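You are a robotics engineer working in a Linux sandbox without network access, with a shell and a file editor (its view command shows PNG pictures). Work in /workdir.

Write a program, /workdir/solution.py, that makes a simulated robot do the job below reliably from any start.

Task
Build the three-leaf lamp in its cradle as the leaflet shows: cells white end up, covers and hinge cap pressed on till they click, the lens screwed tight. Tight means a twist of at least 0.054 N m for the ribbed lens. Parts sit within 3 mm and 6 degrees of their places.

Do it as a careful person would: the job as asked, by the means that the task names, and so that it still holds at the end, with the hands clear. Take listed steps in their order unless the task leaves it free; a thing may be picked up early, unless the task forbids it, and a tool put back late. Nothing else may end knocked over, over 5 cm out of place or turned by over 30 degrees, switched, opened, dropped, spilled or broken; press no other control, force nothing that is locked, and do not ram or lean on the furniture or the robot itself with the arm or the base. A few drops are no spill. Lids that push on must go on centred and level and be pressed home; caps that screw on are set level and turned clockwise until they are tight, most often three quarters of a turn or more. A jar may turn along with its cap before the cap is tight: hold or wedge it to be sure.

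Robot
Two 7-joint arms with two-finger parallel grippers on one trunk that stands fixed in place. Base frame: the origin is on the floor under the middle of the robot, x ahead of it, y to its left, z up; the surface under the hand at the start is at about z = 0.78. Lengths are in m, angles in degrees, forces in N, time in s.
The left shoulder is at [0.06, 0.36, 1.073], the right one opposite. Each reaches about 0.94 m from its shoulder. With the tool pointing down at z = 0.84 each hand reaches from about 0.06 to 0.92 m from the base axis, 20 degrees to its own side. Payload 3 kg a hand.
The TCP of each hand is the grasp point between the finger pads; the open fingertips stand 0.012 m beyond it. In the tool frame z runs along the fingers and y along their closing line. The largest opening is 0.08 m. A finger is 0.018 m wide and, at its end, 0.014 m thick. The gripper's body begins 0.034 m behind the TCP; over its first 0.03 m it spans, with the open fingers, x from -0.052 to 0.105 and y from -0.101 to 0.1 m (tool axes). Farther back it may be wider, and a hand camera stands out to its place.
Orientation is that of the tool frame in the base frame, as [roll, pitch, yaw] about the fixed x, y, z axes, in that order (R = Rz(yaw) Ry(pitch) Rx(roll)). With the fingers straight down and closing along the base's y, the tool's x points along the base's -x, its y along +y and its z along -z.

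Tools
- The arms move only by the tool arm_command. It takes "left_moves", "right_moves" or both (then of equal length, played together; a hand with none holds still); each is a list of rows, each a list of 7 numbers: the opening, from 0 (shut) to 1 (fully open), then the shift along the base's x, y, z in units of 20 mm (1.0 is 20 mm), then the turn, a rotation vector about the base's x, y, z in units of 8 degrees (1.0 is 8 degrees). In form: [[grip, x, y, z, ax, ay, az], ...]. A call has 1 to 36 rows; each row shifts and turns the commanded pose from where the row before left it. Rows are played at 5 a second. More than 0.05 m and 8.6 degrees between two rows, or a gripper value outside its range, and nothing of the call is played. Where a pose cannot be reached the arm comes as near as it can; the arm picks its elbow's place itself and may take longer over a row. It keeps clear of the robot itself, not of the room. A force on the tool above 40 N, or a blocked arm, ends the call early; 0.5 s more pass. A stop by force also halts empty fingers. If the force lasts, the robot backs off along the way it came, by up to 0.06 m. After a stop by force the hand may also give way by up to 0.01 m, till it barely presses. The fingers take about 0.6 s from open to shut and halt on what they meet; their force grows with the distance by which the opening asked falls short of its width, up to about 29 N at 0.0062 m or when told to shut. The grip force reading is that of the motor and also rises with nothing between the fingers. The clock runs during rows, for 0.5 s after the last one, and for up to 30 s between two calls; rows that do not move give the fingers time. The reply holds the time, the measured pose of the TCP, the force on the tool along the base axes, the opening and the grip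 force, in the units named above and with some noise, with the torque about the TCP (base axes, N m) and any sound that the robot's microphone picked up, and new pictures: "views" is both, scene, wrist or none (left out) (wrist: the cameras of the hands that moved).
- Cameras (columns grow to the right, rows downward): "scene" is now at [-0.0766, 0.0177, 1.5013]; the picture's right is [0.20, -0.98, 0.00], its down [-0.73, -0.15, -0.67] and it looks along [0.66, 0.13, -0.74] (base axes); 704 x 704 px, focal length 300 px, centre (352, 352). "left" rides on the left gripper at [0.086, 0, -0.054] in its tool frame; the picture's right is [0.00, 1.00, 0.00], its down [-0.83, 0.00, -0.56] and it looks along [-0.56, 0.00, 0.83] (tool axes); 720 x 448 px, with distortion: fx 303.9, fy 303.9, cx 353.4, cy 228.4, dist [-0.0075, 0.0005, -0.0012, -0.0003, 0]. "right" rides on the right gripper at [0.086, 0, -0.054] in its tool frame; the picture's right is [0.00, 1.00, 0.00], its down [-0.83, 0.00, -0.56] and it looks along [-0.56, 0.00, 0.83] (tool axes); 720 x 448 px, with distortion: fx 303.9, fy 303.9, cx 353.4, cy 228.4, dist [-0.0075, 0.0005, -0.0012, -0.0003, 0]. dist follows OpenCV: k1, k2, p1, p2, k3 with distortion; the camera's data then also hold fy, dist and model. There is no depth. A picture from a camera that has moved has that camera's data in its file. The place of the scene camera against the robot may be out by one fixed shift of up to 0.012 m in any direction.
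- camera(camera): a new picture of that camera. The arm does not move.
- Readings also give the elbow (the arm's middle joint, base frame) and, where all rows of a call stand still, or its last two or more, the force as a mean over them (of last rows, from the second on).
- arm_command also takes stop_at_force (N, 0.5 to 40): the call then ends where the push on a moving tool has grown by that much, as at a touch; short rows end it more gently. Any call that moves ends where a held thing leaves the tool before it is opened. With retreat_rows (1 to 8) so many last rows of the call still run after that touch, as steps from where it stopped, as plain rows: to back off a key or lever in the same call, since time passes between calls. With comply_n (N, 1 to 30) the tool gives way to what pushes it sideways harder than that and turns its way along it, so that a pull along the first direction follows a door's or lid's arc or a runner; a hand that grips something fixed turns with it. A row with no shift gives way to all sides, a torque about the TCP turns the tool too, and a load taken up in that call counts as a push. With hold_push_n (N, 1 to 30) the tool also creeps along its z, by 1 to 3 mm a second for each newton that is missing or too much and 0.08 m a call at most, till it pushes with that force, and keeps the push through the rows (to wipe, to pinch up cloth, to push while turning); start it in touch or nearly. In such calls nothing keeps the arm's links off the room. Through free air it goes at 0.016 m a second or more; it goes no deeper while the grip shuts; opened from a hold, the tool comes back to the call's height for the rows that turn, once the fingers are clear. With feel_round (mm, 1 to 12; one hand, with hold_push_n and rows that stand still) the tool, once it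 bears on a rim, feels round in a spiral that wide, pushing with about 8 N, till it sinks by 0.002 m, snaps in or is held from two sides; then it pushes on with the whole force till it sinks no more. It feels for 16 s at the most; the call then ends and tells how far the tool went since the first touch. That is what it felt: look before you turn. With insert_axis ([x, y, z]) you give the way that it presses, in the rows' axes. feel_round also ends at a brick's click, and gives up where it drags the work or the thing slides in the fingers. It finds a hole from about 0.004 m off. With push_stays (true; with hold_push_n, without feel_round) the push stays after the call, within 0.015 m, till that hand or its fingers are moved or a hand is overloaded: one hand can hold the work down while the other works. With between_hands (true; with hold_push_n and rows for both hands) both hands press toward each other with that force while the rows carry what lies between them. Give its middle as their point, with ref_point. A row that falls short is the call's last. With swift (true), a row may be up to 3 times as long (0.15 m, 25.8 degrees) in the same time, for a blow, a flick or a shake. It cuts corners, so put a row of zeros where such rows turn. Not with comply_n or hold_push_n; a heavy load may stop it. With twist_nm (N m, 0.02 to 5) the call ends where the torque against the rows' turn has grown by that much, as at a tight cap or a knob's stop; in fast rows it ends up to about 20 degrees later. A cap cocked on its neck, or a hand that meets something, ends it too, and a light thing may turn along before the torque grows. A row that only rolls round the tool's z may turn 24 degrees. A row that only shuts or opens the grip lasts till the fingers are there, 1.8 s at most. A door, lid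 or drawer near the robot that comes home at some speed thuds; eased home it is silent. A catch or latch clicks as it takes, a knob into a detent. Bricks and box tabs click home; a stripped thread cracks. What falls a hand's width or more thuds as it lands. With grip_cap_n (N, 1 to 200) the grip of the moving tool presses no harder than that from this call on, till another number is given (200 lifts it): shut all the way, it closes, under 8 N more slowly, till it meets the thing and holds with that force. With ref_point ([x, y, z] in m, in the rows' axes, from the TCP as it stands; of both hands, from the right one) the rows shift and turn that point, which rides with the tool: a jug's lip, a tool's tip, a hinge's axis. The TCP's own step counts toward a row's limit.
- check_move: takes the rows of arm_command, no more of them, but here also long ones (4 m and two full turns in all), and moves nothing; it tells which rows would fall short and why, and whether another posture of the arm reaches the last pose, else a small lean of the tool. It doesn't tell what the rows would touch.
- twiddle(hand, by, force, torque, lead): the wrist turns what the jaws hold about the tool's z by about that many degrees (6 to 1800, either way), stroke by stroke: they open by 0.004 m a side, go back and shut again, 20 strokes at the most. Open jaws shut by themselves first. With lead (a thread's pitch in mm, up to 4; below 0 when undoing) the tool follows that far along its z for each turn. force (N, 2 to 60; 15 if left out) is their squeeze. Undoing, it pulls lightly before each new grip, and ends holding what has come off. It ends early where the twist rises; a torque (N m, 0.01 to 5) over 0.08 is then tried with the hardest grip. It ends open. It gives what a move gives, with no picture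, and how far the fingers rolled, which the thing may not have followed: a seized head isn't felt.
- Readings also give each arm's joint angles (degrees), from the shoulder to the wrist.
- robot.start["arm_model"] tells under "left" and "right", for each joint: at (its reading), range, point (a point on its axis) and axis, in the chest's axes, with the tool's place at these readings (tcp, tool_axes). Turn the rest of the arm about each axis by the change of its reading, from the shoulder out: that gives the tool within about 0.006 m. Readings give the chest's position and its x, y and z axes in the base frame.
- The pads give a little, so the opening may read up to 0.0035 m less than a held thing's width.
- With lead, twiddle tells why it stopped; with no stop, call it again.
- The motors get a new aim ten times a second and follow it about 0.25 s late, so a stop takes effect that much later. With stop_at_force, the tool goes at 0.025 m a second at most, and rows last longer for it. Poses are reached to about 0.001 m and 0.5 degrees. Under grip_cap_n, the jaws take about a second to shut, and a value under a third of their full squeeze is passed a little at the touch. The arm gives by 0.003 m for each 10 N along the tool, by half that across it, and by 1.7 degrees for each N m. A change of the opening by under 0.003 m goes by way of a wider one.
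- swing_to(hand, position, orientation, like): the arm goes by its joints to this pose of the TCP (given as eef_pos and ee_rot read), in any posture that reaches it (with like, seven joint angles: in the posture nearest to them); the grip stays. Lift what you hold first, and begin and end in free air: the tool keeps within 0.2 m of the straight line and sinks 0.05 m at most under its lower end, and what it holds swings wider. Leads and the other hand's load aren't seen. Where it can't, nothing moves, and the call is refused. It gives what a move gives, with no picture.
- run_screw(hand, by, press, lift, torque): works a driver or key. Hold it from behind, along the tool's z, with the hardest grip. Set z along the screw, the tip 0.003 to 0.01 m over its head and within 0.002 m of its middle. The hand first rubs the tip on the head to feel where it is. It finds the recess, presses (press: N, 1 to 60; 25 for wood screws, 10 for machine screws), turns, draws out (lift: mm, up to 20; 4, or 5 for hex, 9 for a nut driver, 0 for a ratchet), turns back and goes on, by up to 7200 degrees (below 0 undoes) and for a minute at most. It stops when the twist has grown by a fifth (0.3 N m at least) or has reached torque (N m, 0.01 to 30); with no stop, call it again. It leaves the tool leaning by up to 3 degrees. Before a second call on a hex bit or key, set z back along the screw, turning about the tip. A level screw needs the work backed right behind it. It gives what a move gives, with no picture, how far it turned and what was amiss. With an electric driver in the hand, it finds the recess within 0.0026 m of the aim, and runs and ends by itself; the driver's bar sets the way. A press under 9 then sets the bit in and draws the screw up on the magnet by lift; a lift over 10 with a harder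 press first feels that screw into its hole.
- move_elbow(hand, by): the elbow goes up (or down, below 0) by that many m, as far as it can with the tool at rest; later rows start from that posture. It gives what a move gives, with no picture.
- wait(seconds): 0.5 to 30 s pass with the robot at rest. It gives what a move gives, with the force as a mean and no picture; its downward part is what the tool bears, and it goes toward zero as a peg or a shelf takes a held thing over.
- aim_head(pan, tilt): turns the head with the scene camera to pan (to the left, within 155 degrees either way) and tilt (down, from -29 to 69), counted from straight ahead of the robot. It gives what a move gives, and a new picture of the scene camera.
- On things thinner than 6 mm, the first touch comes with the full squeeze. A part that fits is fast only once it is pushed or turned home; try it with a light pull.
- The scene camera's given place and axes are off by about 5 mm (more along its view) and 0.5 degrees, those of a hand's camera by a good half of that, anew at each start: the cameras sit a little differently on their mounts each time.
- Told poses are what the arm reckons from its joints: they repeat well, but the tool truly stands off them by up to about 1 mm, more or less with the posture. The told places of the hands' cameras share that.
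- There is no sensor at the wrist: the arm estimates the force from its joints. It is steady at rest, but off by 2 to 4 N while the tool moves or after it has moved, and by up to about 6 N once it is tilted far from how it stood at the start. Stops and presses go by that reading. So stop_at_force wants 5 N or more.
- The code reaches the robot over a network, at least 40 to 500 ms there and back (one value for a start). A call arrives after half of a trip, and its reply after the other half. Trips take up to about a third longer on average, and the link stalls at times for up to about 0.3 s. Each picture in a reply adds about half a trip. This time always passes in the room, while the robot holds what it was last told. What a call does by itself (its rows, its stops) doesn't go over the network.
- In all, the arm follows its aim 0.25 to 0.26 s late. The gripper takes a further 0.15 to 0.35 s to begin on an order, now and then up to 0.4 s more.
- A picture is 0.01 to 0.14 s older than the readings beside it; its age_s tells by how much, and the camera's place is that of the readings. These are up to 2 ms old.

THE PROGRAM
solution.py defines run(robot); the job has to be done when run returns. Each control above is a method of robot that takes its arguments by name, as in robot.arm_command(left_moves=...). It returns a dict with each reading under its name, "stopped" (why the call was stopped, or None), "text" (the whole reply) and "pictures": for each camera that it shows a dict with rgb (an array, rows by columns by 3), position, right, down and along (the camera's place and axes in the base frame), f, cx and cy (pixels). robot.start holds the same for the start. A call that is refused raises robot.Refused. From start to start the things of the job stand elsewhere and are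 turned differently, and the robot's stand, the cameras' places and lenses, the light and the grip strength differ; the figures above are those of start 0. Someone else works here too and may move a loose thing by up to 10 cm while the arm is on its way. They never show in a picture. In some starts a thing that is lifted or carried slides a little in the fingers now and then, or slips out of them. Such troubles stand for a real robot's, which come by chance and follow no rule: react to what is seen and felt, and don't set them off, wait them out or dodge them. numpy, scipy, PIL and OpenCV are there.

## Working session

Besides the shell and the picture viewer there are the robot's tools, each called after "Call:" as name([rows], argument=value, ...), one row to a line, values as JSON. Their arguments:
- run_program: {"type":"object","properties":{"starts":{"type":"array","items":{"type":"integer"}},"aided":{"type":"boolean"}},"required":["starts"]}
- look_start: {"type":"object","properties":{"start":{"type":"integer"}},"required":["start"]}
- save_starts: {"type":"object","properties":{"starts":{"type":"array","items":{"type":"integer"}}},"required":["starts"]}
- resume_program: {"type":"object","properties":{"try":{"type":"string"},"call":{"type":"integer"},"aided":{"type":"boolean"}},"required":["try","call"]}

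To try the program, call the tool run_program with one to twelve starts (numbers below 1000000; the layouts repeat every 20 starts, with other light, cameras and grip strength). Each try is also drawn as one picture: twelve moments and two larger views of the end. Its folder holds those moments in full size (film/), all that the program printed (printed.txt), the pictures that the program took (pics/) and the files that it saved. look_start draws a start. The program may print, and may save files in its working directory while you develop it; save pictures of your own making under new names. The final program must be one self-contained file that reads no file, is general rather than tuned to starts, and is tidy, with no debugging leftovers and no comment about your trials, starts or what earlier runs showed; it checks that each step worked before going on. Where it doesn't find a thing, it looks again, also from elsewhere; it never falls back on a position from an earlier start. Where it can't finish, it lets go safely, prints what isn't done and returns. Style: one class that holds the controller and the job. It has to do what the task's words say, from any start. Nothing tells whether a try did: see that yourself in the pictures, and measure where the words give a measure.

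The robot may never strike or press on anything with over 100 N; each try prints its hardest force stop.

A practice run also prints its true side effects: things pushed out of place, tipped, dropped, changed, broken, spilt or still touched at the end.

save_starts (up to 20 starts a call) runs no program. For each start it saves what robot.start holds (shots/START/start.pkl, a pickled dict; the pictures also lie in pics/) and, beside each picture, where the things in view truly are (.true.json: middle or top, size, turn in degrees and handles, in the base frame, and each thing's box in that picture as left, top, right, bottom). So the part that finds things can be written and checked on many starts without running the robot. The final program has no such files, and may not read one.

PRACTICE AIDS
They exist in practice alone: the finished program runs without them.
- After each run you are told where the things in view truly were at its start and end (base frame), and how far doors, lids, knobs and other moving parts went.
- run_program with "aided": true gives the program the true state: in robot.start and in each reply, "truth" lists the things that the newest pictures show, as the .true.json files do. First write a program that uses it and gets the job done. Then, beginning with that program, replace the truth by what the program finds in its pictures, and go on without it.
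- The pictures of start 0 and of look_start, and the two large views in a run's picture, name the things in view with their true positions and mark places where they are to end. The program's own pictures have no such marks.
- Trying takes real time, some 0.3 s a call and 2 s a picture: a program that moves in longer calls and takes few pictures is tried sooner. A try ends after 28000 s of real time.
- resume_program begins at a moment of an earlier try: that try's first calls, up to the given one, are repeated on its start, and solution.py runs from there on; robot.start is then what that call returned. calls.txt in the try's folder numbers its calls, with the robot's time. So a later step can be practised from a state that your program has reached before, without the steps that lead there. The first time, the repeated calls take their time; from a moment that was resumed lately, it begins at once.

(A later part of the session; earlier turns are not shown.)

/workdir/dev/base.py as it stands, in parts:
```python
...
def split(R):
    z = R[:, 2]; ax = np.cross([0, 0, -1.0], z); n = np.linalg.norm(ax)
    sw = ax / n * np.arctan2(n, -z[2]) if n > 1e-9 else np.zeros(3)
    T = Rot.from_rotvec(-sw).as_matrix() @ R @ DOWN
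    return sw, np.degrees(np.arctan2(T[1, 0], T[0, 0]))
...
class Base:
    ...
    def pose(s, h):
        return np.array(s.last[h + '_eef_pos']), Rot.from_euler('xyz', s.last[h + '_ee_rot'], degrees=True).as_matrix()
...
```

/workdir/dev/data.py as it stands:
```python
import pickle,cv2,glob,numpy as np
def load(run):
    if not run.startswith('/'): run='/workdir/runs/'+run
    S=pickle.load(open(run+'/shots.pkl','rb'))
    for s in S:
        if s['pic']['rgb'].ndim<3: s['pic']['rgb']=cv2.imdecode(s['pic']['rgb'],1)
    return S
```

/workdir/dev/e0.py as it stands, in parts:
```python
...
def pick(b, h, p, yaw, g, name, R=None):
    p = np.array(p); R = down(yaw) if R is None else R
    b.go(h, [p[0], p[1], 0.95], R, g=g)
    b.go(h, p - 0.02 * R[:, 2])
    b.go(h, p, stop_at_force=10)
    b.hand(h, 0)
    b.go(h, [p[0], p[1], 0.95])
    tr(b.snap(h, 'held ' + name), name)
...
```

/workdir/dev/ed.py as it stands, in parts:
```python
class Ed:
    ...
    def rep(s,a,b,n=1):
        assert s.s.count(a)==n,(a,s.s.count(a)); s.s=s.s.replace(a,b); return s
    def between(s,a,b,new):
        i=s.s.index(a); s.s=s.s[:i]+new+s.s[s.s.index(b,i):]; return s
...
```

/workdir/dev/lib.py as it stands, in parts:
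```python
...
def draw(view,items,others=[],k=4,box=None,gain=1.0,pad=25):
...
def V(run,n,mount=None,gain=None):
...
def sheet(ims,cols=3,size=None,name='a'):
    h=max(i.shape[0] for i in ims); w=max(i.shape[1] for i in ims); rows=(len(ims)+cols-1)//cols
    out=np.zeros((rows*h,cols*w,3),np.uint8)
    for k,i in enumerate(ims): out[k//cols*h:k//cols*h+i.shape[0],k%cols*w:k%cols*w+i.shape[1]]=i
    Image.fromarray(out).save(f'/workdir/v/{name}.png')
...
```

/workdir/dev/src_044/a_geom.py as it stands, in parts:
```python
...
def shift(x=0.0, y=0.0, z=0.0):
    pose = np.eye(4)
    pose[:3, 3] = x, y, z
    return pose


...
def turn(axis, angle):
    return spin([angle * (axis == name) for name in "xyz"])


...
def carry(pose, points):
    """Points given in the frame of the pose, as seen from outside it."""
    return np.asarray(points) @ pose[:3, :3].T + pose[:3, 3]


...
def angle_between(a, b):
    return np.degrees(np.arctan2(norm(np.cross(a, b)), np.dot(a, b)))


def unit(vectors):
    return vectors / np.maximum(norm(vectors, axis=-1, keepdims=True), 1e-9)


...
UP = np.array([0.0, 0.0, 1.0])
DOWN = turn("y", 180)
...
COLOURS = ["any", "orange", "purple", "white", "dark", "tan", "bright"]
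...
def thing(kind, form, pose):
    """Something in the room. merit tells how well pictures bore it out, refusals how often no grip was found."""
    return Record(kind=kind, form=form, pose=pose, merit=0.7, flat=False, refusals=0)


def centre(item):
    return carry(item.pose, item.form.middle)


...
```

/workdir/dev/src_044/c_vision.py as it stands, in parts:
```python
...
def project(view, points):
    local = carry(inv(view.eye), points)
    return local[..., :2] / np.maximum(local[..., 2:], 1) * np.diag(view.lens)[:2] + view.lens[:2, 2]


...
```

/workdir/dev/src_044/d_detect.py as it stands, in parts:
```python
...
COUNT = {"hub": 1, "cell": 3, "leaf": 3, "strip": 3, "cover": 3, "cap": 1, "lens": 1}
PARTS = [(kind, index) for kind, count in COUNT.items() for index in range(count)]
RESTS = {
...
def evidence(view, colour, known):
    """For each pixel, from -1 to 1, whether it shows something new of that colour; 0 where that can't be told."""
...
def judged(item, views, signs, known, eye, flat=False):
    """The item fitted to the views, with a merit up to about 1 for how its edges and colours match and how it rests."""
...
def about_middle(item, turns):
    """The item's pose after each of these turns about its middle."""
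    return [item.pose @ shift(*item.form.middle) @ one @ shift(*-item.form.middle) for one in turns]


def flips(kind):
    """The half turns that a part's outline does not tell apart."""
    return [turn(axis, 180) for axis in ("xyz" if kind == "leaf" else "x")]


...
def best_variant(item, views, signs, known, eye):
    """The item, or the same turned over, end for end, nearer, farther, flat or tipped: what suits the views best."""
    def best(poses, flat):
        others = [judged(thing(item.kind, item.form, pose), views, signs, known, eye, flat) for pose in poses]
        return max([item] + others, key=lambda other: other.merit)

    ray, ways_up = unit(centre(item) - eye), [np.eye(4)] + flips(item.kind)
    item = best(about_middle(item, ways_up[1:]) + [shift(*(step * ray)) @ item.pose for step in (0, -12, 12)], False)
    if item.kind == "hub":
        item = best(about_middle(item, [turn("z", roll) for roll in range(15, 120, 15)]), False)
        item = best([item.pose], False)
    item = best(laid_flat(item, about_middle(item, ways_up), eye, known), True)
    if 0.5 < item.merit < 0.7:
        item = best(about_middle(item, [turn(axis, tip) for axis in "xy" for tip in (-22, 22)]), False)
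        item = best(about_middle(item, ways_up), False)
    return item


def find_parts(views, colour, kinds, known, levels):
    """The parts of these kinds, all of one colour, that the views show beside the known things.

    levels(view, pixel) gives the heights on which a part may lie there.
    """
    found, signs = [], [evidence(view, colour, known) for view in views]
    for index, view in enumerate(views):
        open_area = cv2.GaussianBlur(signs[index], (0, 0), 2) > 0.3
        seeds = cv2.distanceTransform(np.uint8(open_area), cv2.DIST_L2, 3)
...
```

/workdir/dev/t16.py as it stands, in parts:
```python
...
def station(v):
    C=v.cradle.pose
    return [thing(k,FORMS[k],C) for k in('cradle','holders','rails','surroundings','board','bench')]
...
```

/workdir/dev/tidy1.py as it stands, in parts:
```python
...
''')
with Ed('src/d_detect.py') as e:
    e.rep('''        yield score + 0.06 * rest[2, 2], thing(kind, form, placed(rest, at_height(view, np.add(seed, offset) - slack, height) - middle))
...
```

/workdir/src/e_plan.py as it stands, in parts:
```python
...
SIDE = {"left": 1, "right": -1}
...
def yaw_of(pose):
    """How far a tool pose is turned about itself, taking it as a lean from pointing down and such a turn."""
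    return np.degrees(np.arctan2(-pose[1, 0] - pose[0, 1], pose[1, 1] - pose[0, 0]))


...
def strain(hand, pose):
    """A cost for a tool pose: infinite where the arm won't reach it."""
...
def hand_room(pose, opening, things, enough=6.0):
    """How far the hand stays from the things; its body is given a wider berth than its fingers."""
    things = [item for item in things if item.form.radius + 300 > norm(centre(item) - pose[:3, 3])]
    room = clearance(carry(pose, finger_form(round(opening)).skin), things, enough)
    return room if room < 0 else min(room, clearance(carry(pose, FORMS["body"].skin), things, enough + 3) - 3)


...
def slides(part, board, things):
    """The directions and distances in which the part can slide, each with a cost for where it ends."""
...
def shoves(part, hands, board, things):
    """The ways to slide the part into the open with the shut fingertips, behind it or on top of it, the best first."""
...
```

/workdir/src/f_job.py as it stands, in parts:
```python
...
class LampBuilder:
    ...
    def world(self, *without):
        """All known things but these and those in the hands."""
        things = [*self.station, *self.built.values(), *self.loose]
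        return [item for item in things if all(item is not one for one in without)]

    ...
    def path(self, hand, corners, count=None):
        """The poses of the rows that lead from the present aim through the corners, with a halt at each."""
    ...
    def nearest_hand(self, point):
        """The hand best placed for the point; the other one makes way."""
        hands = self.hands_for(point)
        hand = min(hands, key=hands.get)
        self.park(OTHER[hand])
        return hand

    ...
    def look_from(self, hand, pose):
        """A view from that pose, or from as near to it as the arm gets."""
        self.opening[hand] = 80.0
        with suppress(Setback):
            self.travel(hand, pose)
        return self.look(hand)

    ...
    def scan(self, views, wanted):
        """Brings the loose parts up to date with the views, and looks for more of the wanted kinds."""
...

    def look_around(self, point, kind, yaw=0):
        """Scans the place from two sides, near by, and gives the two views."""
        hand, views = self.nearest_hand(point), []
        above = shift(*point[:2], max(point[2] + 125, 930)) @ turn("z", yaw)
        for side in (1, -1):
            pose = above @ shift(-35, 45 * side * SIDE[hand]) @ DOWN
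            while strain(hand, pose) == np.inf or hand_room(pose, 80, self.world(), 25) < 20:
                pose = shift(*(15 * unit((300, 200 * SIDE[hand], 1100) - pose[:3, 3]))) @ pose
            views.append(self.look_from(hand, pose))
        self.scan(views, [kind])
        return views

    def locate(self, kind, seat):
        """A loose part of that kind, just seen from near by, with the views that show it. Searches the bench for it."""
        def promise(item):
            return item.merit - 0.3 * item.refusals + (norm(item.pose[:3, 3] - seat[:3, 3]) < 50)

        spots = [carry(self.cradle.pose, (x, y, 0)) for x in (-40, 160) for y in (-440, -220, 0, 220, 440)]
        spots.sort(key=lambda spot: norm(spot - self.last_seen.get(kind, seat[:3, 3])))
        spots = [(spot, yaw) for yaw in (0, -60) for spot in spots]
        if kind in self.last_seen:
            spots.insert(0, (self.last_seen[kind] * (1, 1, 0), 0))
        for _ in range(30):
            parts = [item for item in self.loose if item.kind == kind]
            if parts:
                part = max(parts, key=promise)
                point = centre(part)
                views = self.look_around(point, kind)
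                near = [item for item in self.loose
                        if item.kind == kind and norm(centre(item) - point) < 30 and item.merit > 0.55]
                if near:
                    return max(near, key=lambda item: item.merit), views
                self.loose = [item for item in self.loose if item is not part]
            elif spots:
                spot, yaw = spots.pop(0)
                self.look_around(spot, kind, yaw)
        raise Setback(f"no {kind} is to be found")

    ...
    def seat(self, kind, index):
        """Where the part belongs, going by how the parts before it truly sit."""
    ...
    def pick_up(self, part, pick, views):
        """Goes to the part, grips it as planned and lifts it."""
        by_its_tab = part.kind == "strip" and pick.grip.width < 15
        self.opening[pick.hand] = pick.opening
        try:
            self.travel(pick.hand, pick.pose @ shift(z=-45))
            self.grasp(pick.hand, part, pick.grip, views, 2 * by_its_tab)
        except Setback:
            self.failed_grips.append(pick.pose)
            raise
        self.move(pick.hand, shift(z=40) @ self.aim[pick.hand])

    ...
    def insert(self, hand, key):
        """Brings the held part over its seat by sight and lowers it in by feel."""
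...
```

```bash
cd /workdir && awk '/FORCED/{n++} n>=2' runs/048_start26/log.txt | grep -E "^==|located|plan|grasp|SETBACK|FORCED|traced|drag|set down" | cut -c1-150 | head -78
```

```text
  FORCED 18 [523.3 193.8 925.9]
  SETBACK the leaf slipped out of the fingers call 167 v 53
== install ('leaf', 0) call 169 t 376.8 cpu 123 v 53 snaps 0
  located v55 leaf 1.06 flat (419.7 471.7 787.7 | yaw 134.7 tilt 0.3) e-t [-0.7 -0.8  0.3] y-46.0 t0
  plan direct left cost 1.74 grip [ 0.  -0.  14.5] [-0.  0. -1.] cam 1.0 twist [0. 0. 0.] w 40 open 54 drop 0 cpu 0
  grasp v56 (420.3 471.3 787.9 | yaw 134.6 tilt 0.2) e-t [-0.1 -1.2  0.4] y-46.0 t0 width 39.1
== install ('leaf', 1) call 193 t 419.3 cpu 131 v 61 snaps 0
  located v63 leaf 1.05 flat (664.1 462.6 779.6 | yaw -62.5 tilt 0.1) e-t [-0.   0.  -0.9] y117.0 t0
  plan direct left cost 3.93 grip [-0.   0.  14.5] [ 0.  0. -1.] cam -1.0 twist [0. 0. 0.] w 40 open 54 drop 0 cpu 0
  grasp v64 (663.7 462.1 780.3 | yaw -62.8 tilt 0.1) e-t [-0.4 -0.5 -0.1] y117.0 t0 width 39.1
== install ('leaf', 2) call 220 t 462.9 cpu 136 v 70 snaps 0
  located v74 leaf 0.83 flat (495.7 216.4 787.6 | yaw 88.2 tilt 0.0) e-t [ 3.9 -1.3 -4.9] y-94.0 t4
  plan direct left cost 10.49 grip [10.9 -0.  17.3] [-0.3  0.  -0.9] cam 0.9 twist [10. -0. 26.] w 40 open 67 drop 0 cpu 12
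  grasp v75 (495.7 216.4 787.6 | yaw 88.2 tilt 0.0) e-t [ 3.9 -1.3 -4.9] y-94.0 t4 width 67.0
  SETBACK the leaf is not where it was call 231 v 75
== install ('leaf', 2) call 233 t 508.4 cpu 161 v 75 snaps 0
  located v77 leaf 0.86 flat (495.7 217.2 787.6 | yaw 88.7 tilt 0.0) e-t [ 3.8 -0.5 -4.9] y-94.0 t4
  plan direct left cost 10.60 grip [24.9 -0.  17.3] [-0.3  0.  -0.9] cam 0.9 twist [10. -0. 26.] w 40 open 67 drop 0 cpu 10
  grasp v78 (495.7 217.2 787.6 | yaw 88.7 tilt 0.0) e-t [ 3.8 -0.5 -4.9] y-94.0 t4 width 67.0
  SETBACK the leaf is not where it was call 240 v 78
== install ('leaf', 2) call 242 t 555.8 cpu 191 v 78 snaps 0
  located v80 leaf 0.88  (491.1 216.7 793.3 | yaw 86.2 tilt 5.6) e-t [-1.  -0.7  0.5] y-94.0 t4
  plan direct left cost 12.10 grip [24.9 -0.  17.3] [-0.3  0.  -0.9] cam 0.9 twist [10. -0. 26.] w 40 open 67 drop 0 cpu 17
  grasp v81 (491.3 216.5 793.3 | yaw 85.4 tilt 3.4) e-t [-0.3 -0.8  0.4] y-94.0 t4 width 67.0
  SETBACK the fingers met something on their way to the leaf call 251 v 81
== install ('leaf', 2) call 253 t 606.8 cpu 232 v 81 snaps 0
  located v83 leaf 0.86 flat (495.9 216.6 787.6 | yaw 88.4 tilt 0.0) e-t [ 4.  -1.1 -4.9] y-94.0 t4
  plan direct left cost 11.95 grip [10.9 -0.  17.3] [-0.3  0.  -0.9] cam 0.9 twist [10. -0. 26.] w 40 open 67 drop 0 cpu 11
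  grasp v84 (495.9 216.6 787.6 | yaw 88.4 tilt 0.0) e-t [ 4.  -1.1 -4.9] y-94.0 t4 width 67.0
  SETBACK the leaf is not where it was call 260 v 84
== install ('leaf', 2) call 262 t 641.0 cpu 249 v 84 snaps 0
  located v86 leaf 0.88 flat (495.5 217.6 787.7 | yaw 88.7 tilt 0.0) e-t [ 3.7 -0.1 -4.8] y-94.0 t4
  plan direct left cost 12.87 grip [24.9  0.  17.3] [-0.3  0.  -0.9] cam -0.9 twist [-10.   0.  26.] w 40 open 67 drop 0 cpu 14
  grasp v87 (492.5 217.3 787.8 | yaw 86.7 tilt 0.0) e-t [ 0.9 -0.4 -4.7] y-94.0 t4 width 67.0
  SETBACK the fingers met something on their way to the leaf call 271 v 87
== install ('leaf', 2) call 273 t 683.7 cpu 273 v 87 snaps 0
  located v89 leaf 0.87 flat (495.0 217.1 787.8 | yaw 88.5 tilt 0.1) e-t [ 3.2 -0.6 -4.7] y-94.0 t4
  plan direct left cost 13.57 grip [24.9 -0.  17.3] [-0.3  0.  -0.9] cam 0.9 twist [10. -0. 26.] w 40 open 67 drop 0 cpu 13
  grasp v90 (495.0 217.1 787.8 | yaw 88.5 tilt 0.1) e-t [ 3.2 -0.6 -4.7] y-94.0 t4 width 67.0
  SETBACK the leaf is not where it was call 280 v 90
== install ('leaf', 2) call 282 t 718.1 cpu 291 v 90 snaps 0
  located v92 leaf 0.88 flat (495.2 217.2 787.9 | yaw 88.3 tilt 0.1) e-t [ 3.4 -0.5 -4.6] y-94.0 t4
  plan direct left cost 12.90 grip [10.9  0.  17.3] [-0.3  0.  -0.9] cam -0.9 twist [-10.   0.  26.] w 40 open 67 drop 0 cpu 12
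  grasp v93 (493.1 218.6 788.0 | yaw 87.5 tilt 0.1) e-t [ 1.3  0.9 -4.5] y-94.0 t4 width 39.4
  FORCED 6 [413.3  84.9 929. ]
  SETBACK the leaf slipped out of the fingers call 296 v 93
== install ('leaf', 2) call 298 t 766.8 cpu 312 v 93 snaps 0
  traced ('leaf', 2) False ['(420.0 115.8 870.3 | yaw 61.2 tilt 19.0)']
  located v99 leaf 0.95  (419.6 116.2 870.5 | yaw 61.1 tilt 19.2) e-t [-0.5  0.5 -0.3] y-119.0 t19
  plan direct left cost 2.08 grip [ 0.  -0.  14.5] [-0.  0. -1.] cam 1.0 twist [0. 0. 0.] w 40 open 54 drop 0 cpu 0
  grasp v100 (419.6 115.7 870.2 | yaw 60.9 tilt 19.0) e-t [-0.4 -0.  -0.7] y-119.0 t19 width 39.1
== install ('strip', 0) call 334 t 828.7 cpu 320 v 107 snaps 0
  located v109 strip 1.19 flat (397.2 -55.4 797.2 | yaw 89.9 tilt 0.0) e-t [ 0.2 -0.4 -0.2] y-90.0 t0
  plan direct right cost 6.61 grip [-0.   0.   4.8] [ 0.  0. -1.] cam -1.0 twist [0. 0. 0.] w 30 open 44 drop 20 cpu 2
  grasp v110 (396.8 -55.2 797.5 | yaw 90.1 tilt 0.0) e-t [-0.2 -0.2  0.1] y-90.0 t0 width 28.6
  FORCED 7 [490.2  81.7 913.1]
  SETBACK the strip slipped out of the fingers call 349 v 110
== install ('strip', 0) call 351 t 868.0 cpu 324 v 110 snaps 0
  traced ('strip', 0) False ['(553.6 -55.5 797.1 | yaw 90.0 tilt 0.0)', '(463.1 44.1 787.6 | yaw 132.1 tilt 0.0)', '(475.5 -55.3 797.3 | yaw 90.0 tilt
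  located v116 strip 1.21 flat (553.2 -55.2 797.1 | yaw 90.0 tilt 0.0) e-t [ 0.2 -0.2 -0.3] y-90.0 t0
  plan direct left cost 8.39 grip [ 0.  -0.   7.8] [-0.  0. -1.] cam 1.0 twist [0. 0. 0.] w 30 open 44 drop 16 cpu 2
  grasp v117 (552.7 -55.3 797.6 | yaw 90.0 tilt 0.1) e-t [-0.3 -0.3  0.2] y-90.0 t0 width 28.9
== install ('strip', 1) call 384 t 936.5 cpu 337 v 122 snaps 0
  located v124 strip 1.23 flat (474.6 -55.4 797.2 | yaw 90.0 tilt 0.0) e-t [-0.4 -0.4 -0.2] y-90.0 t0
  plan direct left cost 6.56 grip [ 0.  -0.   4.8] [-0.  0. -1.] cam 1.0 twist [0. 0. 0.] w 30 open 44 drop 20 cpu 2
  grasp v125 (474.4 -55.6 797.5 | yaw 90.0 tilt 0.1) e-t [-0.6 -0.6  0.1] y-90.0 t0 width 28.6
  FORCED 5 [424.2 154.1 912.5]
  SETBACK the strip slipped out of the fingers call 398 v 125
== install ('strip', 1) call 400 t 967.9 cpu 342 v 125 snaps 0
  traced ('strip', 1) False ['(481.3 70.8 787.6 | yaw 132.2 tilt 0.0)', '(464.5 43.4 787.6 | yaw 130.3 tilt 0.0)']
  located v131 strip 1.10 flat (478.7 71.2 787.6 | yaw 128.8 tilt 0.0) e-t [-0.3  0.2 -1.8] y-51.0 t3
  no plan
  drag
  located v133 strip 1.08 flat (462.8 44.8 787.7 | yaw 131.0 tilt 0.1) e-t [-0.2  0.8 -0.7] y-48.0 t0
  no plan
  drag
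  located v135 strip 1.09 flat (480.7 31.2 787.7 | yaw 128.8 tilt 0.0) e-t [-0.3  0.2 -1.7] y-51.0 t3
  no plan
```

```bash
cd /workdir/dev && sed -n 86,130p lib.py | cut -c1-220; grep -n "" ../runs/048_start33/log.txt | sed -n '/leaf.*v81/,/SETBACK the leaf does not/p' | cut -c1-200 | head -0; awk '/located v81/{f=1} f{print} /does not sit/{if(f)exit}' ../runs/048_start33/log.txt | sed -e 's/change \[[^]]*\] //' | cut -c1-170
```

```text
def V(run,n,mount=None,gain=None):
    d=pickle.load(open(f'{rundir(run)}/v{n:03d}.pkl','rb'))
    v=make_view(d['pic'],d['tool']@(d['mount'] if mount is None else mount),d['gain'] if gain is None else gain); v.tool=d['tool']; v.hand=d['hand']; v.d=d; v.picture=d['pic']
    v.fingers=hand_things(d['tool'],d['width'])[:1]+hand_things(*d['other'])
    T=lambda e:thing(e[0],FORMS[e[0]],e[1])
    v.station=[T(e) for e in d['station']]; v.loose=[T(e) for e in d['loose']]; v.built={k:T(e) for k,e in d['built'].items()}
    v.held=[thing(e[0],FORMS[e[0]],d['tool']@e[1]) for k,e in d['held'].items() if k==d['hand']]
    v.world=v.station+list(v.built.values())+v.loose; v.truth=d['truth']; v.caller=d['caller']
    return v
def sheet(ims,cols=3,size=None,name='a'):
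    h=max(i.shape[0] for i in ims); w=max(i.shape[1] for i in ims); rows=(len(ims)+cols-1)//cols
    out=np.zeros((rows*h,cols*w,3),np.uint8)
    for k,i in enumerate(ims): out[k//cols*h:k//cols*h+i.shape[0],k%cols*w:k%cols*w+i.shape[1]]=i
    Image.fromarray(out).save(f'/workdir/v/{name}.png')
def raw(v,gain=1.0): return np.clip(v.rgb*gain,0,255).astype(np.uint8)
  located v81 leaf 0.78  (433.8 230.3 794.7 | yaw 89.9 tilt 8.1) e-t [ 3.9 -0.4 -3.8] y-90.0 t36
  plan direct left cost 4.56 grip [-10.8  -0.   16.8] [ 0.3  0.  -0.9] cam 0.9 twist [0. 0. 0.] w 40 open 54 drop 0 cpu 2
   #237 arm_command left [432.5 220.3 810.6] F [-0.8, -1.3, -0.2] w 0.054 stop: None heard: None
  grasp v82 (434.9 230.2 793.6 | yaw 89.8 tilt 8.6) e-t [ 5.  -0.5 -5. ] y-90.0 t36 width 38.4
   held v83 to place (-0.1 -2.5 34.7 | yaw -0.6 tilt 4.8) e-t [ 1.5 -2.1 -6.9] y-121.0 t38 bias [ 0.5 -0.7  0.2] hub [0.9 0.4 0.2]
   held v84 to place (-0.9 -0.7 12.3 | yaw 0.3 tilt 2.6) e-t [ 0.5 -3.  -7.1] y-121.0 t33 bias [ 0.5 -0.5  0.2] hub [0.9 0.2 0. ]
   held v85 to place (0.4 -0.0 9.5 | yaw 0.2 tilt 1.9) e-t [ 0.6 -2.7 -7.8] y-121.0 t31 bias [ 0.4 -0.4  0.2] hub [0.8 0.3 0.1]
   held v86 to place (-0.2 0.1 9.3 | yaw 0.0 tilt 0.4) e-t [-0.5 -3.1 -8.2] y-121.0 t29 bias [ 0.2 -0.4 -0.2] hub [ 0.7  0.2 -0.1]
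   #249 arm_command left [453.3 -82.4 877.1] F [-0.3, -1.0, 1.5] w 0.0382 stop: stopped in row 2 (left hand): F heard: None
   held v87 to place (-1.6 -0.0 2.4 | yaw 0.2 tilt 1.5) e-t [-1.3 -3.4 -8. ] y-120.0 t30 bias [ 0.3 -0.4 -0.4] hub [ 3.4 -0.1  3. ]
   miss [-0.3 -0.5 -0.3] [-0.   0.1  0.1] goal [453.6 -82.4 892.1] lean/yaw [21.8 -2.4  0. ] -122 [61.2, 29.0, -9.7, 104.1, -11.8, 63.5, -63.2] [-1.1, -0.9, 0.1] w 2.9
  SETBACK the leaf slipped out of the fingers call 251 v 87
== install ('leaf', 2) call 253 t 378.1 cpu 87 v 87 snaps 0
   #254 arm_command left [458.1 -77.3 930.4] F [1.7, -0.1, 0.4] w 0.0797 stop: None heard: thud
  inspect v88 0.08 (-0.2 0.1 0.1 | yaw -0.0 tilt 0.1) misfit 0.2 0.2 e-t [   0.5 -135.1   -0.4] y121.0 t1 bias [-0.3 -0.1 -0.5] hub [1.5 2.4 2.8]
  inspect v90 0.10 (0.3 -0.3 -0.1 | yaw 2.0 tilt 0.1) misfit 2.0 0.0 e-t [   0.8 -134.9   -0.5] y121.0 t1 bias [ 0.  -0.4 -0.3] hub [1.6 2.6 3. ]
  SETBACK the leaf does not sit right call 259 v 90
```

```bash
cd /workdir/dev && cat > t91.py <<'EOF'
from lib import *
ims=[]
for run,n,kind,pt in [('048_start33',74,'leaf',(433,230,797)),('048_start33',75,'leaf',(433,230,797)),('048_start33',76,'leaf',(433,230,797)),('048_start26',76,'leaf',(495,217,790)),('048_start26',77,'leaf',(495,217,790)),('048_start26',78,'leaf',(495,217,790)),('048_start29',113,'strip',(603,-78,874)),('048_start29',114,'strip',(603,-78,874)),('048_start29',115,'strip',(603,-78,874))]:
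    v=V(run,n); it=min([i for i in v.loose if i.kind==kind],key=lambda i:norm(i.pose[:3,3]-pt))
    c=project(v,np.array(pt,float)).astype(int); r=int(80*304/norm(v.eye[:3,3]-pt))
    box=(max(c[0]-r,0),max(c[1]-r,0),min(c[0]+r,720),min(c[1]+r,448))
    ims.append(draw(v,[it],[w for w in v.world if w is not it],k=400,box=box,gain=1.3))
sheet(ims)
EOF
python t91.py
```

```text
(no output)
```

View /workdir/v/a.png

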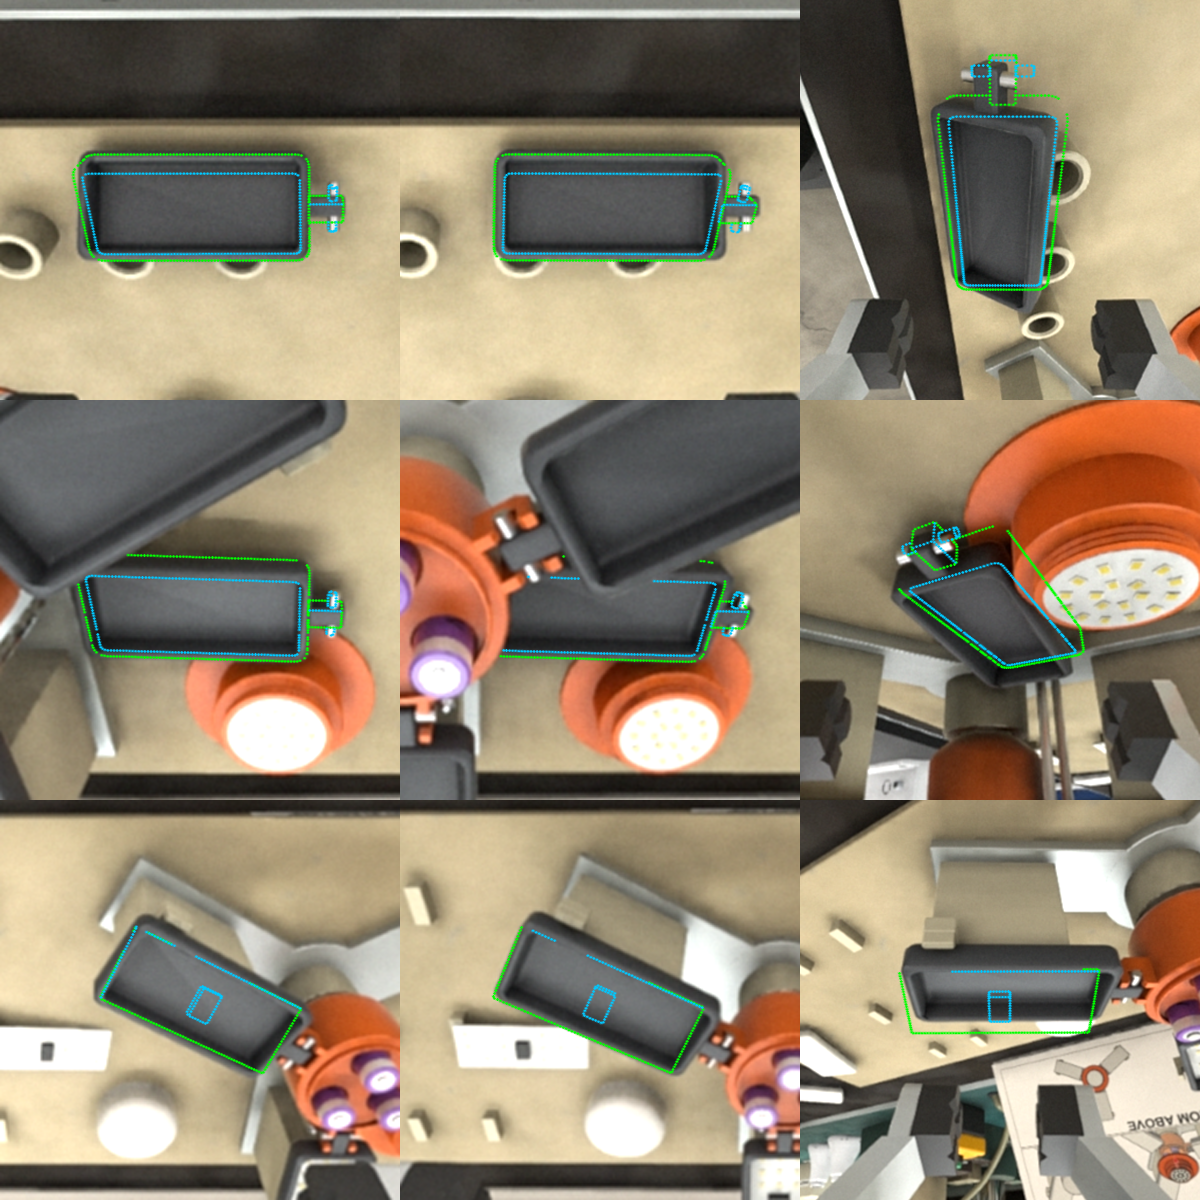

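```bash
cd /workdir/dev && cat > t92.py <<'EOF'
import glob,re,numpy as np,collections
D=collections.defaultdict(list); bad=[]
for f in sorted(glob.glob('/workdir/runs/0[34][0-9]_*/log.txt')):
    if int(f[14:17])<33: continue
    for l in open(f):
        m=re.match(r"  located v(\d+) (\w+) ([\d.]+) (flat)? ?\((\S+) (\S+) (\S+) \| yaw (\S+) tilt (\S+)\) e-t \[([^\]]*)\] y(\S+) t(\S+)",l)
        if not m: continue
        e=np.array(m[10].split(),float); tt=float(m[12]) if m[12]!='None' else 0; t=float(m[9])
        err=np.linalg.norm(e); dt=abs(t-tt)
        wrong=err>3.5 or dt>6
        D[m[2],bool(m[4]),wrong].append(float(m[3]))
        if wrong: bad.append((f[14:25],m[1],m[2],m[3],bool(m[4]),round(err,1),t,tt))
for k in sorted(D): print(k,len(D[k]),np.percentile(D[k],[0,5,25,50,95,100]).round(2))
for b in bad:
    if b[0][:3]!='048': print(*b)
EOF
python t92.py | cut -c1-120 | head -70; cd ..; grep -c "slipped" runs/0{34,35,36,38,39,40,41,42,44,47}_*/log.txt 2>/dev/null | grep -v ":0"
```

```text
('cap', False, False) 1 [0.75 0.75 0.75 0.75 0.75 0.75]
('cap', True, False) 53 [0.71 0.83 0.92 0.94 0.98 1.03]
('cell', False, False) 23 [0.84 0.86 0.9  0.92 1.04 1.04]
('cell', True, False) 148 [0.64 0.71 0.75 0.78 0.95 1.  ]
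('cover', False, False) 67 [0.77 0.79 0.95 0.95 0.96 0.97]
('cover', True, False) 95 [1.   1.   1.01 1.02 1.03 1.04]
('hub', False, False) 2 [0.8  0.8  0.8  0.8  0.81 0.81]
('hub', False, np.True_) 2 [0.89 0.89 0.89 0.89 0.89 0.89]
('hub', True, False) 49 [0.86 0.87 0.9  0.92 0.97 0.97]
('leaf', False, False) 42 [0.88 0.93 1.   1.04 1.09 1.12]
('leaf', False, np.True_) 7 [0.66 0.66 0.72 0.78 0.9  0.92]
('leaf', True, False) 132 [0.82 0.97 1.01 1.05 1.15 1.19]
('leaf', True, True) 13 [0.81 0.81 0.83 0.86 1.   1.01]
('lens', False, False) 1 [0.84 0.84 0.84 0.84 0.84 0.84]
('lens', True, False) 45 [0.75 0.78 0.82 0.86 0.96 1.03]
('strip', False, False) 8 [0.77 0.77 0.94 1.01 1.1  1.12]
('strip', False, np.True_) 6 [0.56 0.56 0.56 0.56 0.62 0.63]
('strip', True, False) 158 [1.04 1.15 1.2  1.21 1.24 1.26]
034_start43 69 leaf 0.66 False 158.0 121.5 9.0
034_start43 72 leaf 0.66 False 256.2 121.7 9.0
035_start61 77 leaf 0.92 False 5.6 38.9 41.0
038_start68 88 leaf 0.92 True 2.2 0.0 8.0
041_start79 14 hub 0.89 False 9.9 90.2 90.0
044_start94 139 strip 0.58 False 142.9 20.0 0.0
044_start94 142 strip 0.56 False 145.8 22.8 0.0
044_start94 144 strip 0.63 False 147.9 19.6 0.0
044_start95 138 leaf 0.81 True 3.9 0.0 0.0
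044_start95 142 leaf 0.81 True 3.5 0.0 0.0
044_start95 144 leaf 0.84 True 3.7 0.0 0.0
044_start95 148 leaf 0.82 True 3.7 0.0 0.0
044_start96 93 leaf 1.01 True 0.9 0.0 8.0
047_start96 102 leaf 0.99 True 0.6 0.0 8.0
047_start99 14 hub 0.89 False 9.9 90.0 90.0
runs/034_start46/log.txt:1
```

```bash
cd /workdir/dev && cat > t93.py <<'EOF'
from lib import *
import time
def test(run,ns,kind,pt):
    vs=[V(run,n) for n in ns]; v=V(run,max(ns)+(len(ns)==2))
    it=min([i for i in v.loose if i.kind==kind],key=lambda i:norm(i.pose[:3,3]-pt)); others=[w for w in v.world if w is not it]
    signs=[evidence(x,COLOURS[it.form.main],others) for x in vs]; eye=vs[0].eye[:3,3]
    t=time.time(); a=judged(it,vs,signs,others,eye); b=best_variant(a,vs,signs,others,eye)
    def best(item,poses): return max([item]+[judged(thing(kind,it.form,p),vs,signs,others,eye) for p in poses],key=lambda o:o.merit)
    c=best(b,about_middle(b,[turn(ax,tip) for ax in 'xy' for tip in(-22,22)]))
    d=best(c,about_middle(c,[np.eye(4)]+flips(kind)))
    e=best(b,about_middle(b,[turn('x',tip) for tip in(-45,-22,22,45)]+[turn('y',tip) for tip in(-22,22)])); e=best(e,about_middle(e,[np.eye(4)]+flips(kind)))
    print(run,ns,[(round(i.merit,2),round(angle_between(i.pose[:3,2],UP)),centre(i).round()) for i in(a,b,c,d,e)],round(time.time()-t,1))
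for ns in([74,75],[74,75,76]): test('048_start33',ns,'leaf',(433,230,797))
for ns in([76,77],[76,77,78]): test('048_start26',ns,'leaf',(495,217,790))
for ns in([113,114],[113,114,115]): test('048_start29',ns,'strip',(603,-78,874))
EOF
python t93.py | sed 's/np.float64//g; s/array//g'; sed -n '/^def fit(/,/^def best_fit/p' ../src/c_vision.py; grep -n "refusals" ../src/*.py
```

```text
048_start33 [74, 75] [((0.78), 8, ([433., 230., 801.])), ((0.79), 8, ([433., 230., 801.])), ((0.9), 35, ([434., 230., 799.])), ((0.9), 35, ([434., 230., 799.])), ((0.9), 35, ([434., 230., 799.]))] 2.5
048_start33 [74, 75, 76] [((0.54), 14, ([431., 230., 799.])), ((0.86), 28, ([430., 230., 804.])), ((0.94), 36, ([429., 230., 806.])), ((0.94), 36, ([429., 230., 806.])), ((0.94), 36, ([429., 230., 806.]))] 4.9
048_start26 [76, 77] [((0.79), 8, ([491., 217., 799.])), ((0.85), 0, ([496., 217., 794.])), ((0.85), 0, ([496., 217., 794.])), ((0.85), 0, ([496., 217., 794.])), ((0.85), 0, ([496., 217., 794.]))] 4.7
048_start26 [76, 77, 78] [((0.81), 3, ([491., 217., 800.])), ((0.81), 3, ([491., 217., 800.])), ((0.81), 3, ([491., 217., 800.])), ((0.81), 3, ([491., 217., 800.])), ((0.81), 3, ([491., 217., 800.]))] 5.1
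048_start29 [113, 114] [((0.55), 21, ([602., -78., 877.])), ((0.55), 21, ([602., -78., 877.])), ((0.55), 21, ([602., -78., 877.])), ((0.55), 21, ([602., -78., 877.])), ((0.55), 21, ([602., -78., 877.]))] 2.4
048_start29 [113, 114, 115] [((0.47), 27, ([602., -79., 875.])), ((0.55), 7, ([607., -80., 871.])), ((0.55), 7, ([607., -80., 871.])), ((0.55), 7, ([607., -80., 871.])), ((0.55), 7, ([607., -80., 871.]))] 3.2
def fit(items, views, others, spread, axes=np.eye(4), pivot=None):
    """Moves the items as one till their edges lie on those of the views.

    spread is how far they may be off: 3 x mm along the axes, 3 x degrees about the pivot (else their middle).
    The result holds the motion, the moved items and how well the pictures bear them out.
    """
    spread = np.array(spread, float)
    frame = placed(axes, np.mean([centre(item) for item in items], axis=0) if pivot is None else pivot)
    guess = np.zeros(6)
    for share in (1.0, 0.35, 0, 0, None):
        motion = frame @ shift(*guess[:3]) @ spin(guess[3:]) @ inv(frame)
        trial = [thing(item.kind, item.form, motion @ item.pose) for item in items]
        seen = [(view, visible_edges(trial, view, others, 400)) for view in views]
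        seen = [(view, edges) for view, edges in seen if len(edges.points) > 5]
        if not seen:
            return Record(motion=np.eye(4), items=items, support=0.0, detail=0.0, length=0.0, shown=0.0)
        moves = np.vstack([edge_motion(view, edges, frame @ shift(*guess[:3])) for view, edges in seen])
        lengths = np.concatenate([edges.lengths for _, edges in seen])
        rims = np.concatenate([edges.rim for _, edges in seen])
        reach = int(np.clip(2.5 * (share or 0) * np.percentile(norm(moves * spread, axis=1), 90), 5, 70))
        profiles, slopes = (np.vstack(part) for part in zip(*(edge_profiles(*pair, reach) for pair in seen)))
        weights = lengths * np.where(rims, 1, 0.6)
        if share:
            guess += search_step(profiles, moves, weights / weights.sum(), guess, spread, share)
        elif share == 0:
            guess += polish_step(profiles, slopes, moves, weights, guess, spread)
    hits = profiles[:, reach - 1:reach + 2].max(1) * lengths
    return Record(motion=motion, items=trial, support=hits[rims].sum() / (lengths[rims].sum() + 10),
                  detail=(hits - 0.2 * lengths)[~rims].sum() / lengths.sum(), length=weights.sum(),
                  shown=max(edges.shown for _, edges in seen))


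def best_fit(rivals):
../src/a_geom.py:197:    """Something in the room. merit tells how well pictures bore it out, refusals how often no grip was found."""
../src/a_geom.py:198:    return Record(kind=kind, form=form, pose=pose, merit=0.7, flat=False, refusals=0)
../src/f_job.py:300:            return item.merit - 0.3 * item.refusals + (norm(item.pose[:3, 3] - seat[:3, 3]) < 50)
../src/f_job.py:419:        part.refusals += 1
```

```bash
cd /workdir && python - <<'EOF'
import sys; sys.path.insert(0,'/workdir/dev')
from ed import Ed
with Ed('src/d_detect.py') as e:
    e.rep('''PARTS = [(kind''','''# The merit that a part has at least when it is seen plainly and from near by.
PLAIN = {"hub": 0.8, "cell": 0.7, "leaf": 0.93, "strip": 0.9, "cover": 0.9, "cap": 0.8, "lens": 0.75}
PARTS = [(kind''')
    e.rep("    if 0.5 < item.merit < 0.7:","    if 0.5 < item.merit < PLAIN[item.kind]:")
    e.rep('''def find_parts(''','''def in_doubt(item):
    """Whether it takes more than two views to be sure how the part lies."""
    return item.refusals or item.merit < PLAIN[item.kind] or abs(item.pose[2, 2]) < 0.96


def faint(item):
    """Whether the part shows so poorly that it may be a mere glint."""
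    return item.merit < PLAIN[item.kind] - 0.2


def find_parts(''')
with Ed('src/a_geom.py') as e:
    e.rep("refusals how often no grip was found","refusals how often no grip was to be had")
with Ed('src/f_job.py') as e:
    e.between('    def look_around','        spots = [carry(self.cradle.pose, (x, y, 0))','''    def look_around(self, point, kind, yaw=0):
        """Scans the place from two sides, and from two more if a part there is in doubt. Gives the views."""
        hand, views = self.nearest_hand(point), []
        above = shift(*point[:2], max(point[2] + 125, 930)) @ turn("z", yaw)
        for pair in (((-35, 45), (-35, -45)), ((-100, 0), (40, 0))):
            for x, y in pair:
                pose = above @ shift(x, y * SIDE[hand]) @ DOWN
                while strain(hand, pose) == np.inf or hand_room(pose, 80, self.world(), 25) < 20:
                    pose = shift(*(15 * unit((300, 200 * SIDE[hand], 1100) - pose[:3, 3]))) @ pose
                views.append(self.look_from(hand, pose))
            self.scan(views, [kind])
            if not any(in_doubt(item) for item in self.near(kind, point)):
                break
        return views

    def near(self, kind, point):
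        """The loose parts of that kind that lie at the point."""
        return [item for item in self.loose
                if item.kind == kind and norm(centre(item) - point) < 30 and item.merit > 0.55]

    def locate(self, kind, seat):
        """A loose part of that kind, just seen from near by, with the views that show it. Searches the bench for it."""
        def promise(item):
            in_the_way = norm(item.pose[:3, 3] - seat[:3, 3]) < 50 and not faint(item)
            return item.merit - 0.3 * item.refusals + in_the_way

''')
    e.rep('''            parts = [item for item in self.loose if item.kind == kind]
''','''            parts = [item for item in self.loose if item.kind == kind and not (spots and item.refusals and faint(item))]
''')
    e.rep('''                near = [item for item in self.loose
                        if item.kind == kind and norm(centre(item) - point) < 30 and item.merit > 0.55]
                if near:
''','''                if near := self.near(kind, point):
''')
    e.rep('''            self.failed_grips.append(pick.pose)
''','''            self.failed_grips.append(pick.pose)
            part.refusals += 1
''')
EOF
awk 'length>120' src/*; grep -A16 "^cradle" runs/042_start9[0-3]/log.txt | grep -E "(hub|cell|leaf|strip|cover|cap|lens) " | awk '{print $2,$3}' | sort | awk '{a[$1]=a[$1]" "$2} END{for(k in a)print k,a[k]}'; grep -h "^cradle" runs/042*/log.txt | awk '{print $NF}' | tr '\n' ' '; grep "located" runs/048_start30/log.txt | tail -1
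cd dev; cat > t94.py <<'EOF'
from lib import *
import time
v=V('048_start30',int(sys.argv[1])); p=[i for i in v.loose if i.kind=='cell' and i.pose[1,3]<-60][0]; things=[w for w in v.world if w is not p]; cr=v.station[0].pose
print(carry(inv(cr),centre(p)),p.pose[:3,2])
print([(a,round(norm(s)),round(c,1)) for a,s,c in slides(p,cr,things)])
t=time.time()
for w in islice(shoves(p,{'left':0,'right':0},cr,things),4): print(w.hand,w.step,w.on_top,round(w.cost,1),w.pose[:3,3],w.pose[:3,2],round(yaw_of(w.pose)))
print(time.time()-t)
top=centre(p)+(0,0,7)
for lean in (25,50,60,70): print(lean,[round(hand_room(shift(*top)@turn('z',yaw)@turn('y',s*lean)@DOWN@shift(9*s,0,-12),0,things)) for s in (1,-1) for yaw in range(0,360,30)])
EOF
python t94.py $(grep "located" ../runs/048_start30/log.txt | tail -1 | sed -E 's/.*located v([0-9]+).*/\1/') | sed 's/np.float64//g'
```

```text
strip  1.17 1.18 1.18 1.20 1.20 1.20 1.21 1.22 1.22 1.23 1.23 1.24
cap  0.96 0.99 0.99 1.00
cell  0.68 0.70 0.72 0.82 0.84 0.84 0.88 0.88 0.89 0.92 0.92 0.95
hub  0.89 0.91 0.95 0.95
lens  0.81 0.83 0.85 0.87
leaf  0.52 0.80 0.86 0.90 0.93 0.97 0.98 0.99 1.04 1.04 1.06 1.07 1.09
cover  0.91 0.91 0.91 0.92 0.94 0.94 0.95 0.96 0.96 0.99 0.99 1.02
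32 34 30 34 34 33 32 30   located v57 cell 0.92  (585.6 -134.6 797.7 | yaw 66.4 tilt 91.7) e-t [-0.3 -0.7  2. ] y-160.0 t90
[ 26.72 -61.12   9.17] [-0.34  0.94 -0.01]
[(30, 30, 7.2), (180, 30, 7.8), (210, 30, 7.4), (240, 30, 7.0), (240, 60, -0.4), (240, 90, -0.1), (270, 30, -1.2), (270, 60, -1.4), (300, 30, 6.5), (300, 60, 6.4), (300, 90, -1.6), (330, 30, 6.4)]
44.12885355949402
25 [-7, -23, -23, -20, -25, -13, -24, -18, -12, -16, -6, -15, -24, -18, -12, -16, -6, -15, -7, -23, -23, -9, -15, -13]
50 [-15, -18, -18, 0, -25, -3, -23, -16, -15, -16, 0, -15, -23, -15, -15, -16, -14, -15, -15, -18, -18, 0, -25, -3]
60 [-15, -16, -21, -1, -25, -4, -23, -16, -15, -14, -3, -15, -28, -33, -33, -33, -33, -33, -26, -33, -33, -1, -33, -4]
70 [-15, -15, 0, -3, -23, -6, -24, -2, -15, -12, -7, -16, -39, -2, -39, -39, -39, -39, -39, -39, 0, -3, -39, -6]
```

```bash
cd /workdir/dev; cat > t95.py <<'EOF'
from lib import *
v=V('048_start30',57); p=[i for i in v.loose if i.kind=='cell' and i.pose[1,3]<-60][0]; things=[w for w in v.world if w is not p]; cr=v.station[0].pose
for along in (-15,0,15):
  top=centre(p)+(0,0,7)+along*p.pose[:3,2]
  for lean in (30,40,45,50,55,60):
    r=[(round(hand_room(q,0,things),1),s,yaw,round(min(strain(h,q) for h in SIDE),1)) for s in (1,-1) for yaw in range(0,360,10) for q in [shift(*top)@turn('z',yaw)@turn('y',s*lean)@DOWN@shift(9*s,0,-12)]]
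    print(along,lean,sorted(r)[-3:])
EOF
python t95.py | sed 's/np.float64//g' | cut -c1-130
```

```text
-15 30 [(-6.4, 1, 310, (1.1)), (-2.1, -1, 120, (0.8)), (-2.1, 1, 300, (1.2))]
-15 40 [(-3.9, 1, 290, (1.5)), (-3.8, -1, 120, (1.1)), (5.1, 1, 300, (1.4))]
-15 45 [(-4.7, 1, 310, (1.5)), (-1.3, 1, 290, (1.6)), (6.0, 1, 300, (1.6))]
-15 50 [(-1.9, 1, 310, (1.6)), (2.0, 1, 290, (1.8)), (6.0, 1, 300, (1.7))]
-15 55 [(-1.9, 1, 310, (1.8)), (5.3, 1, 290, (1.9)), (6.0, 1, 300, (1.8))]
-15 60 [(-2.8, 1, 280, (2.1)), (3.6, 1, 300, (1.9)), (4.0, 1, 290, (2.0))]
0 30 [(-7.8, 1, 290, (1.3)), (-6.3, -1, 120, (0.8)), (-6.3, 1, 300, (1.2))]
0 40 [(-0.5, 1, 150, (1.2)), (-0.0, -1, 260, (1.0)), (-0.0, 1, 80, (1.0))]
0 45 [(-2.1, 1, 80, (1.1)), (-1.8, -1, 340, (1.2)), (-1.8, 1, 160, (1.3))]
0 50 [(-0.3, -1, 270, (1.3)), (-0.3, 1, 90, (1.3)), (-0.2, 1, 300, (1.7))]
0 55 [(-1.0, 1, 140, (1.5)), (-0.5, -1, 270, (1.4)), (-0.5, 1, 90, (1.4))]
0 60 [(-1.4, 1, 140, (1.6)), (-0.6, -1, 270, (1.5)), (-0.6, 1, 90, (1.5))]
15 30 [(-0.2, 1, 220, (0.8)), (-0.1, -1, 190, (1.0)), (-0.1, 1, 10, (0.9))]
15 40 [(-2.2, 1, 200, (1.1)), (-0.5, -1, 200, (1.4)), (-0.5, 1, 20, (1.1))]
15 45 [(-1.8, 1, 200, (1.3)), (-0.5, -1, 200, (1.6)), (-0.5, 1, 20, (1.2))]
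15 50 [(-0.9, 1, 200, (1.4)), (-0.3, -1, 200, (2.0)), (-0.3, 1, 20, (1.6))]
15 55 [(-0.7, 1, 230, (1.4)), (-0.5, -1, 200, (2.6)), (-0.5, 1, 20, (2.2))]
15 60 [(-2.1, 1, 30, (2.6)), (-0.6, -1, 200, inf), (-0.6, 1, 20, inf)]
```

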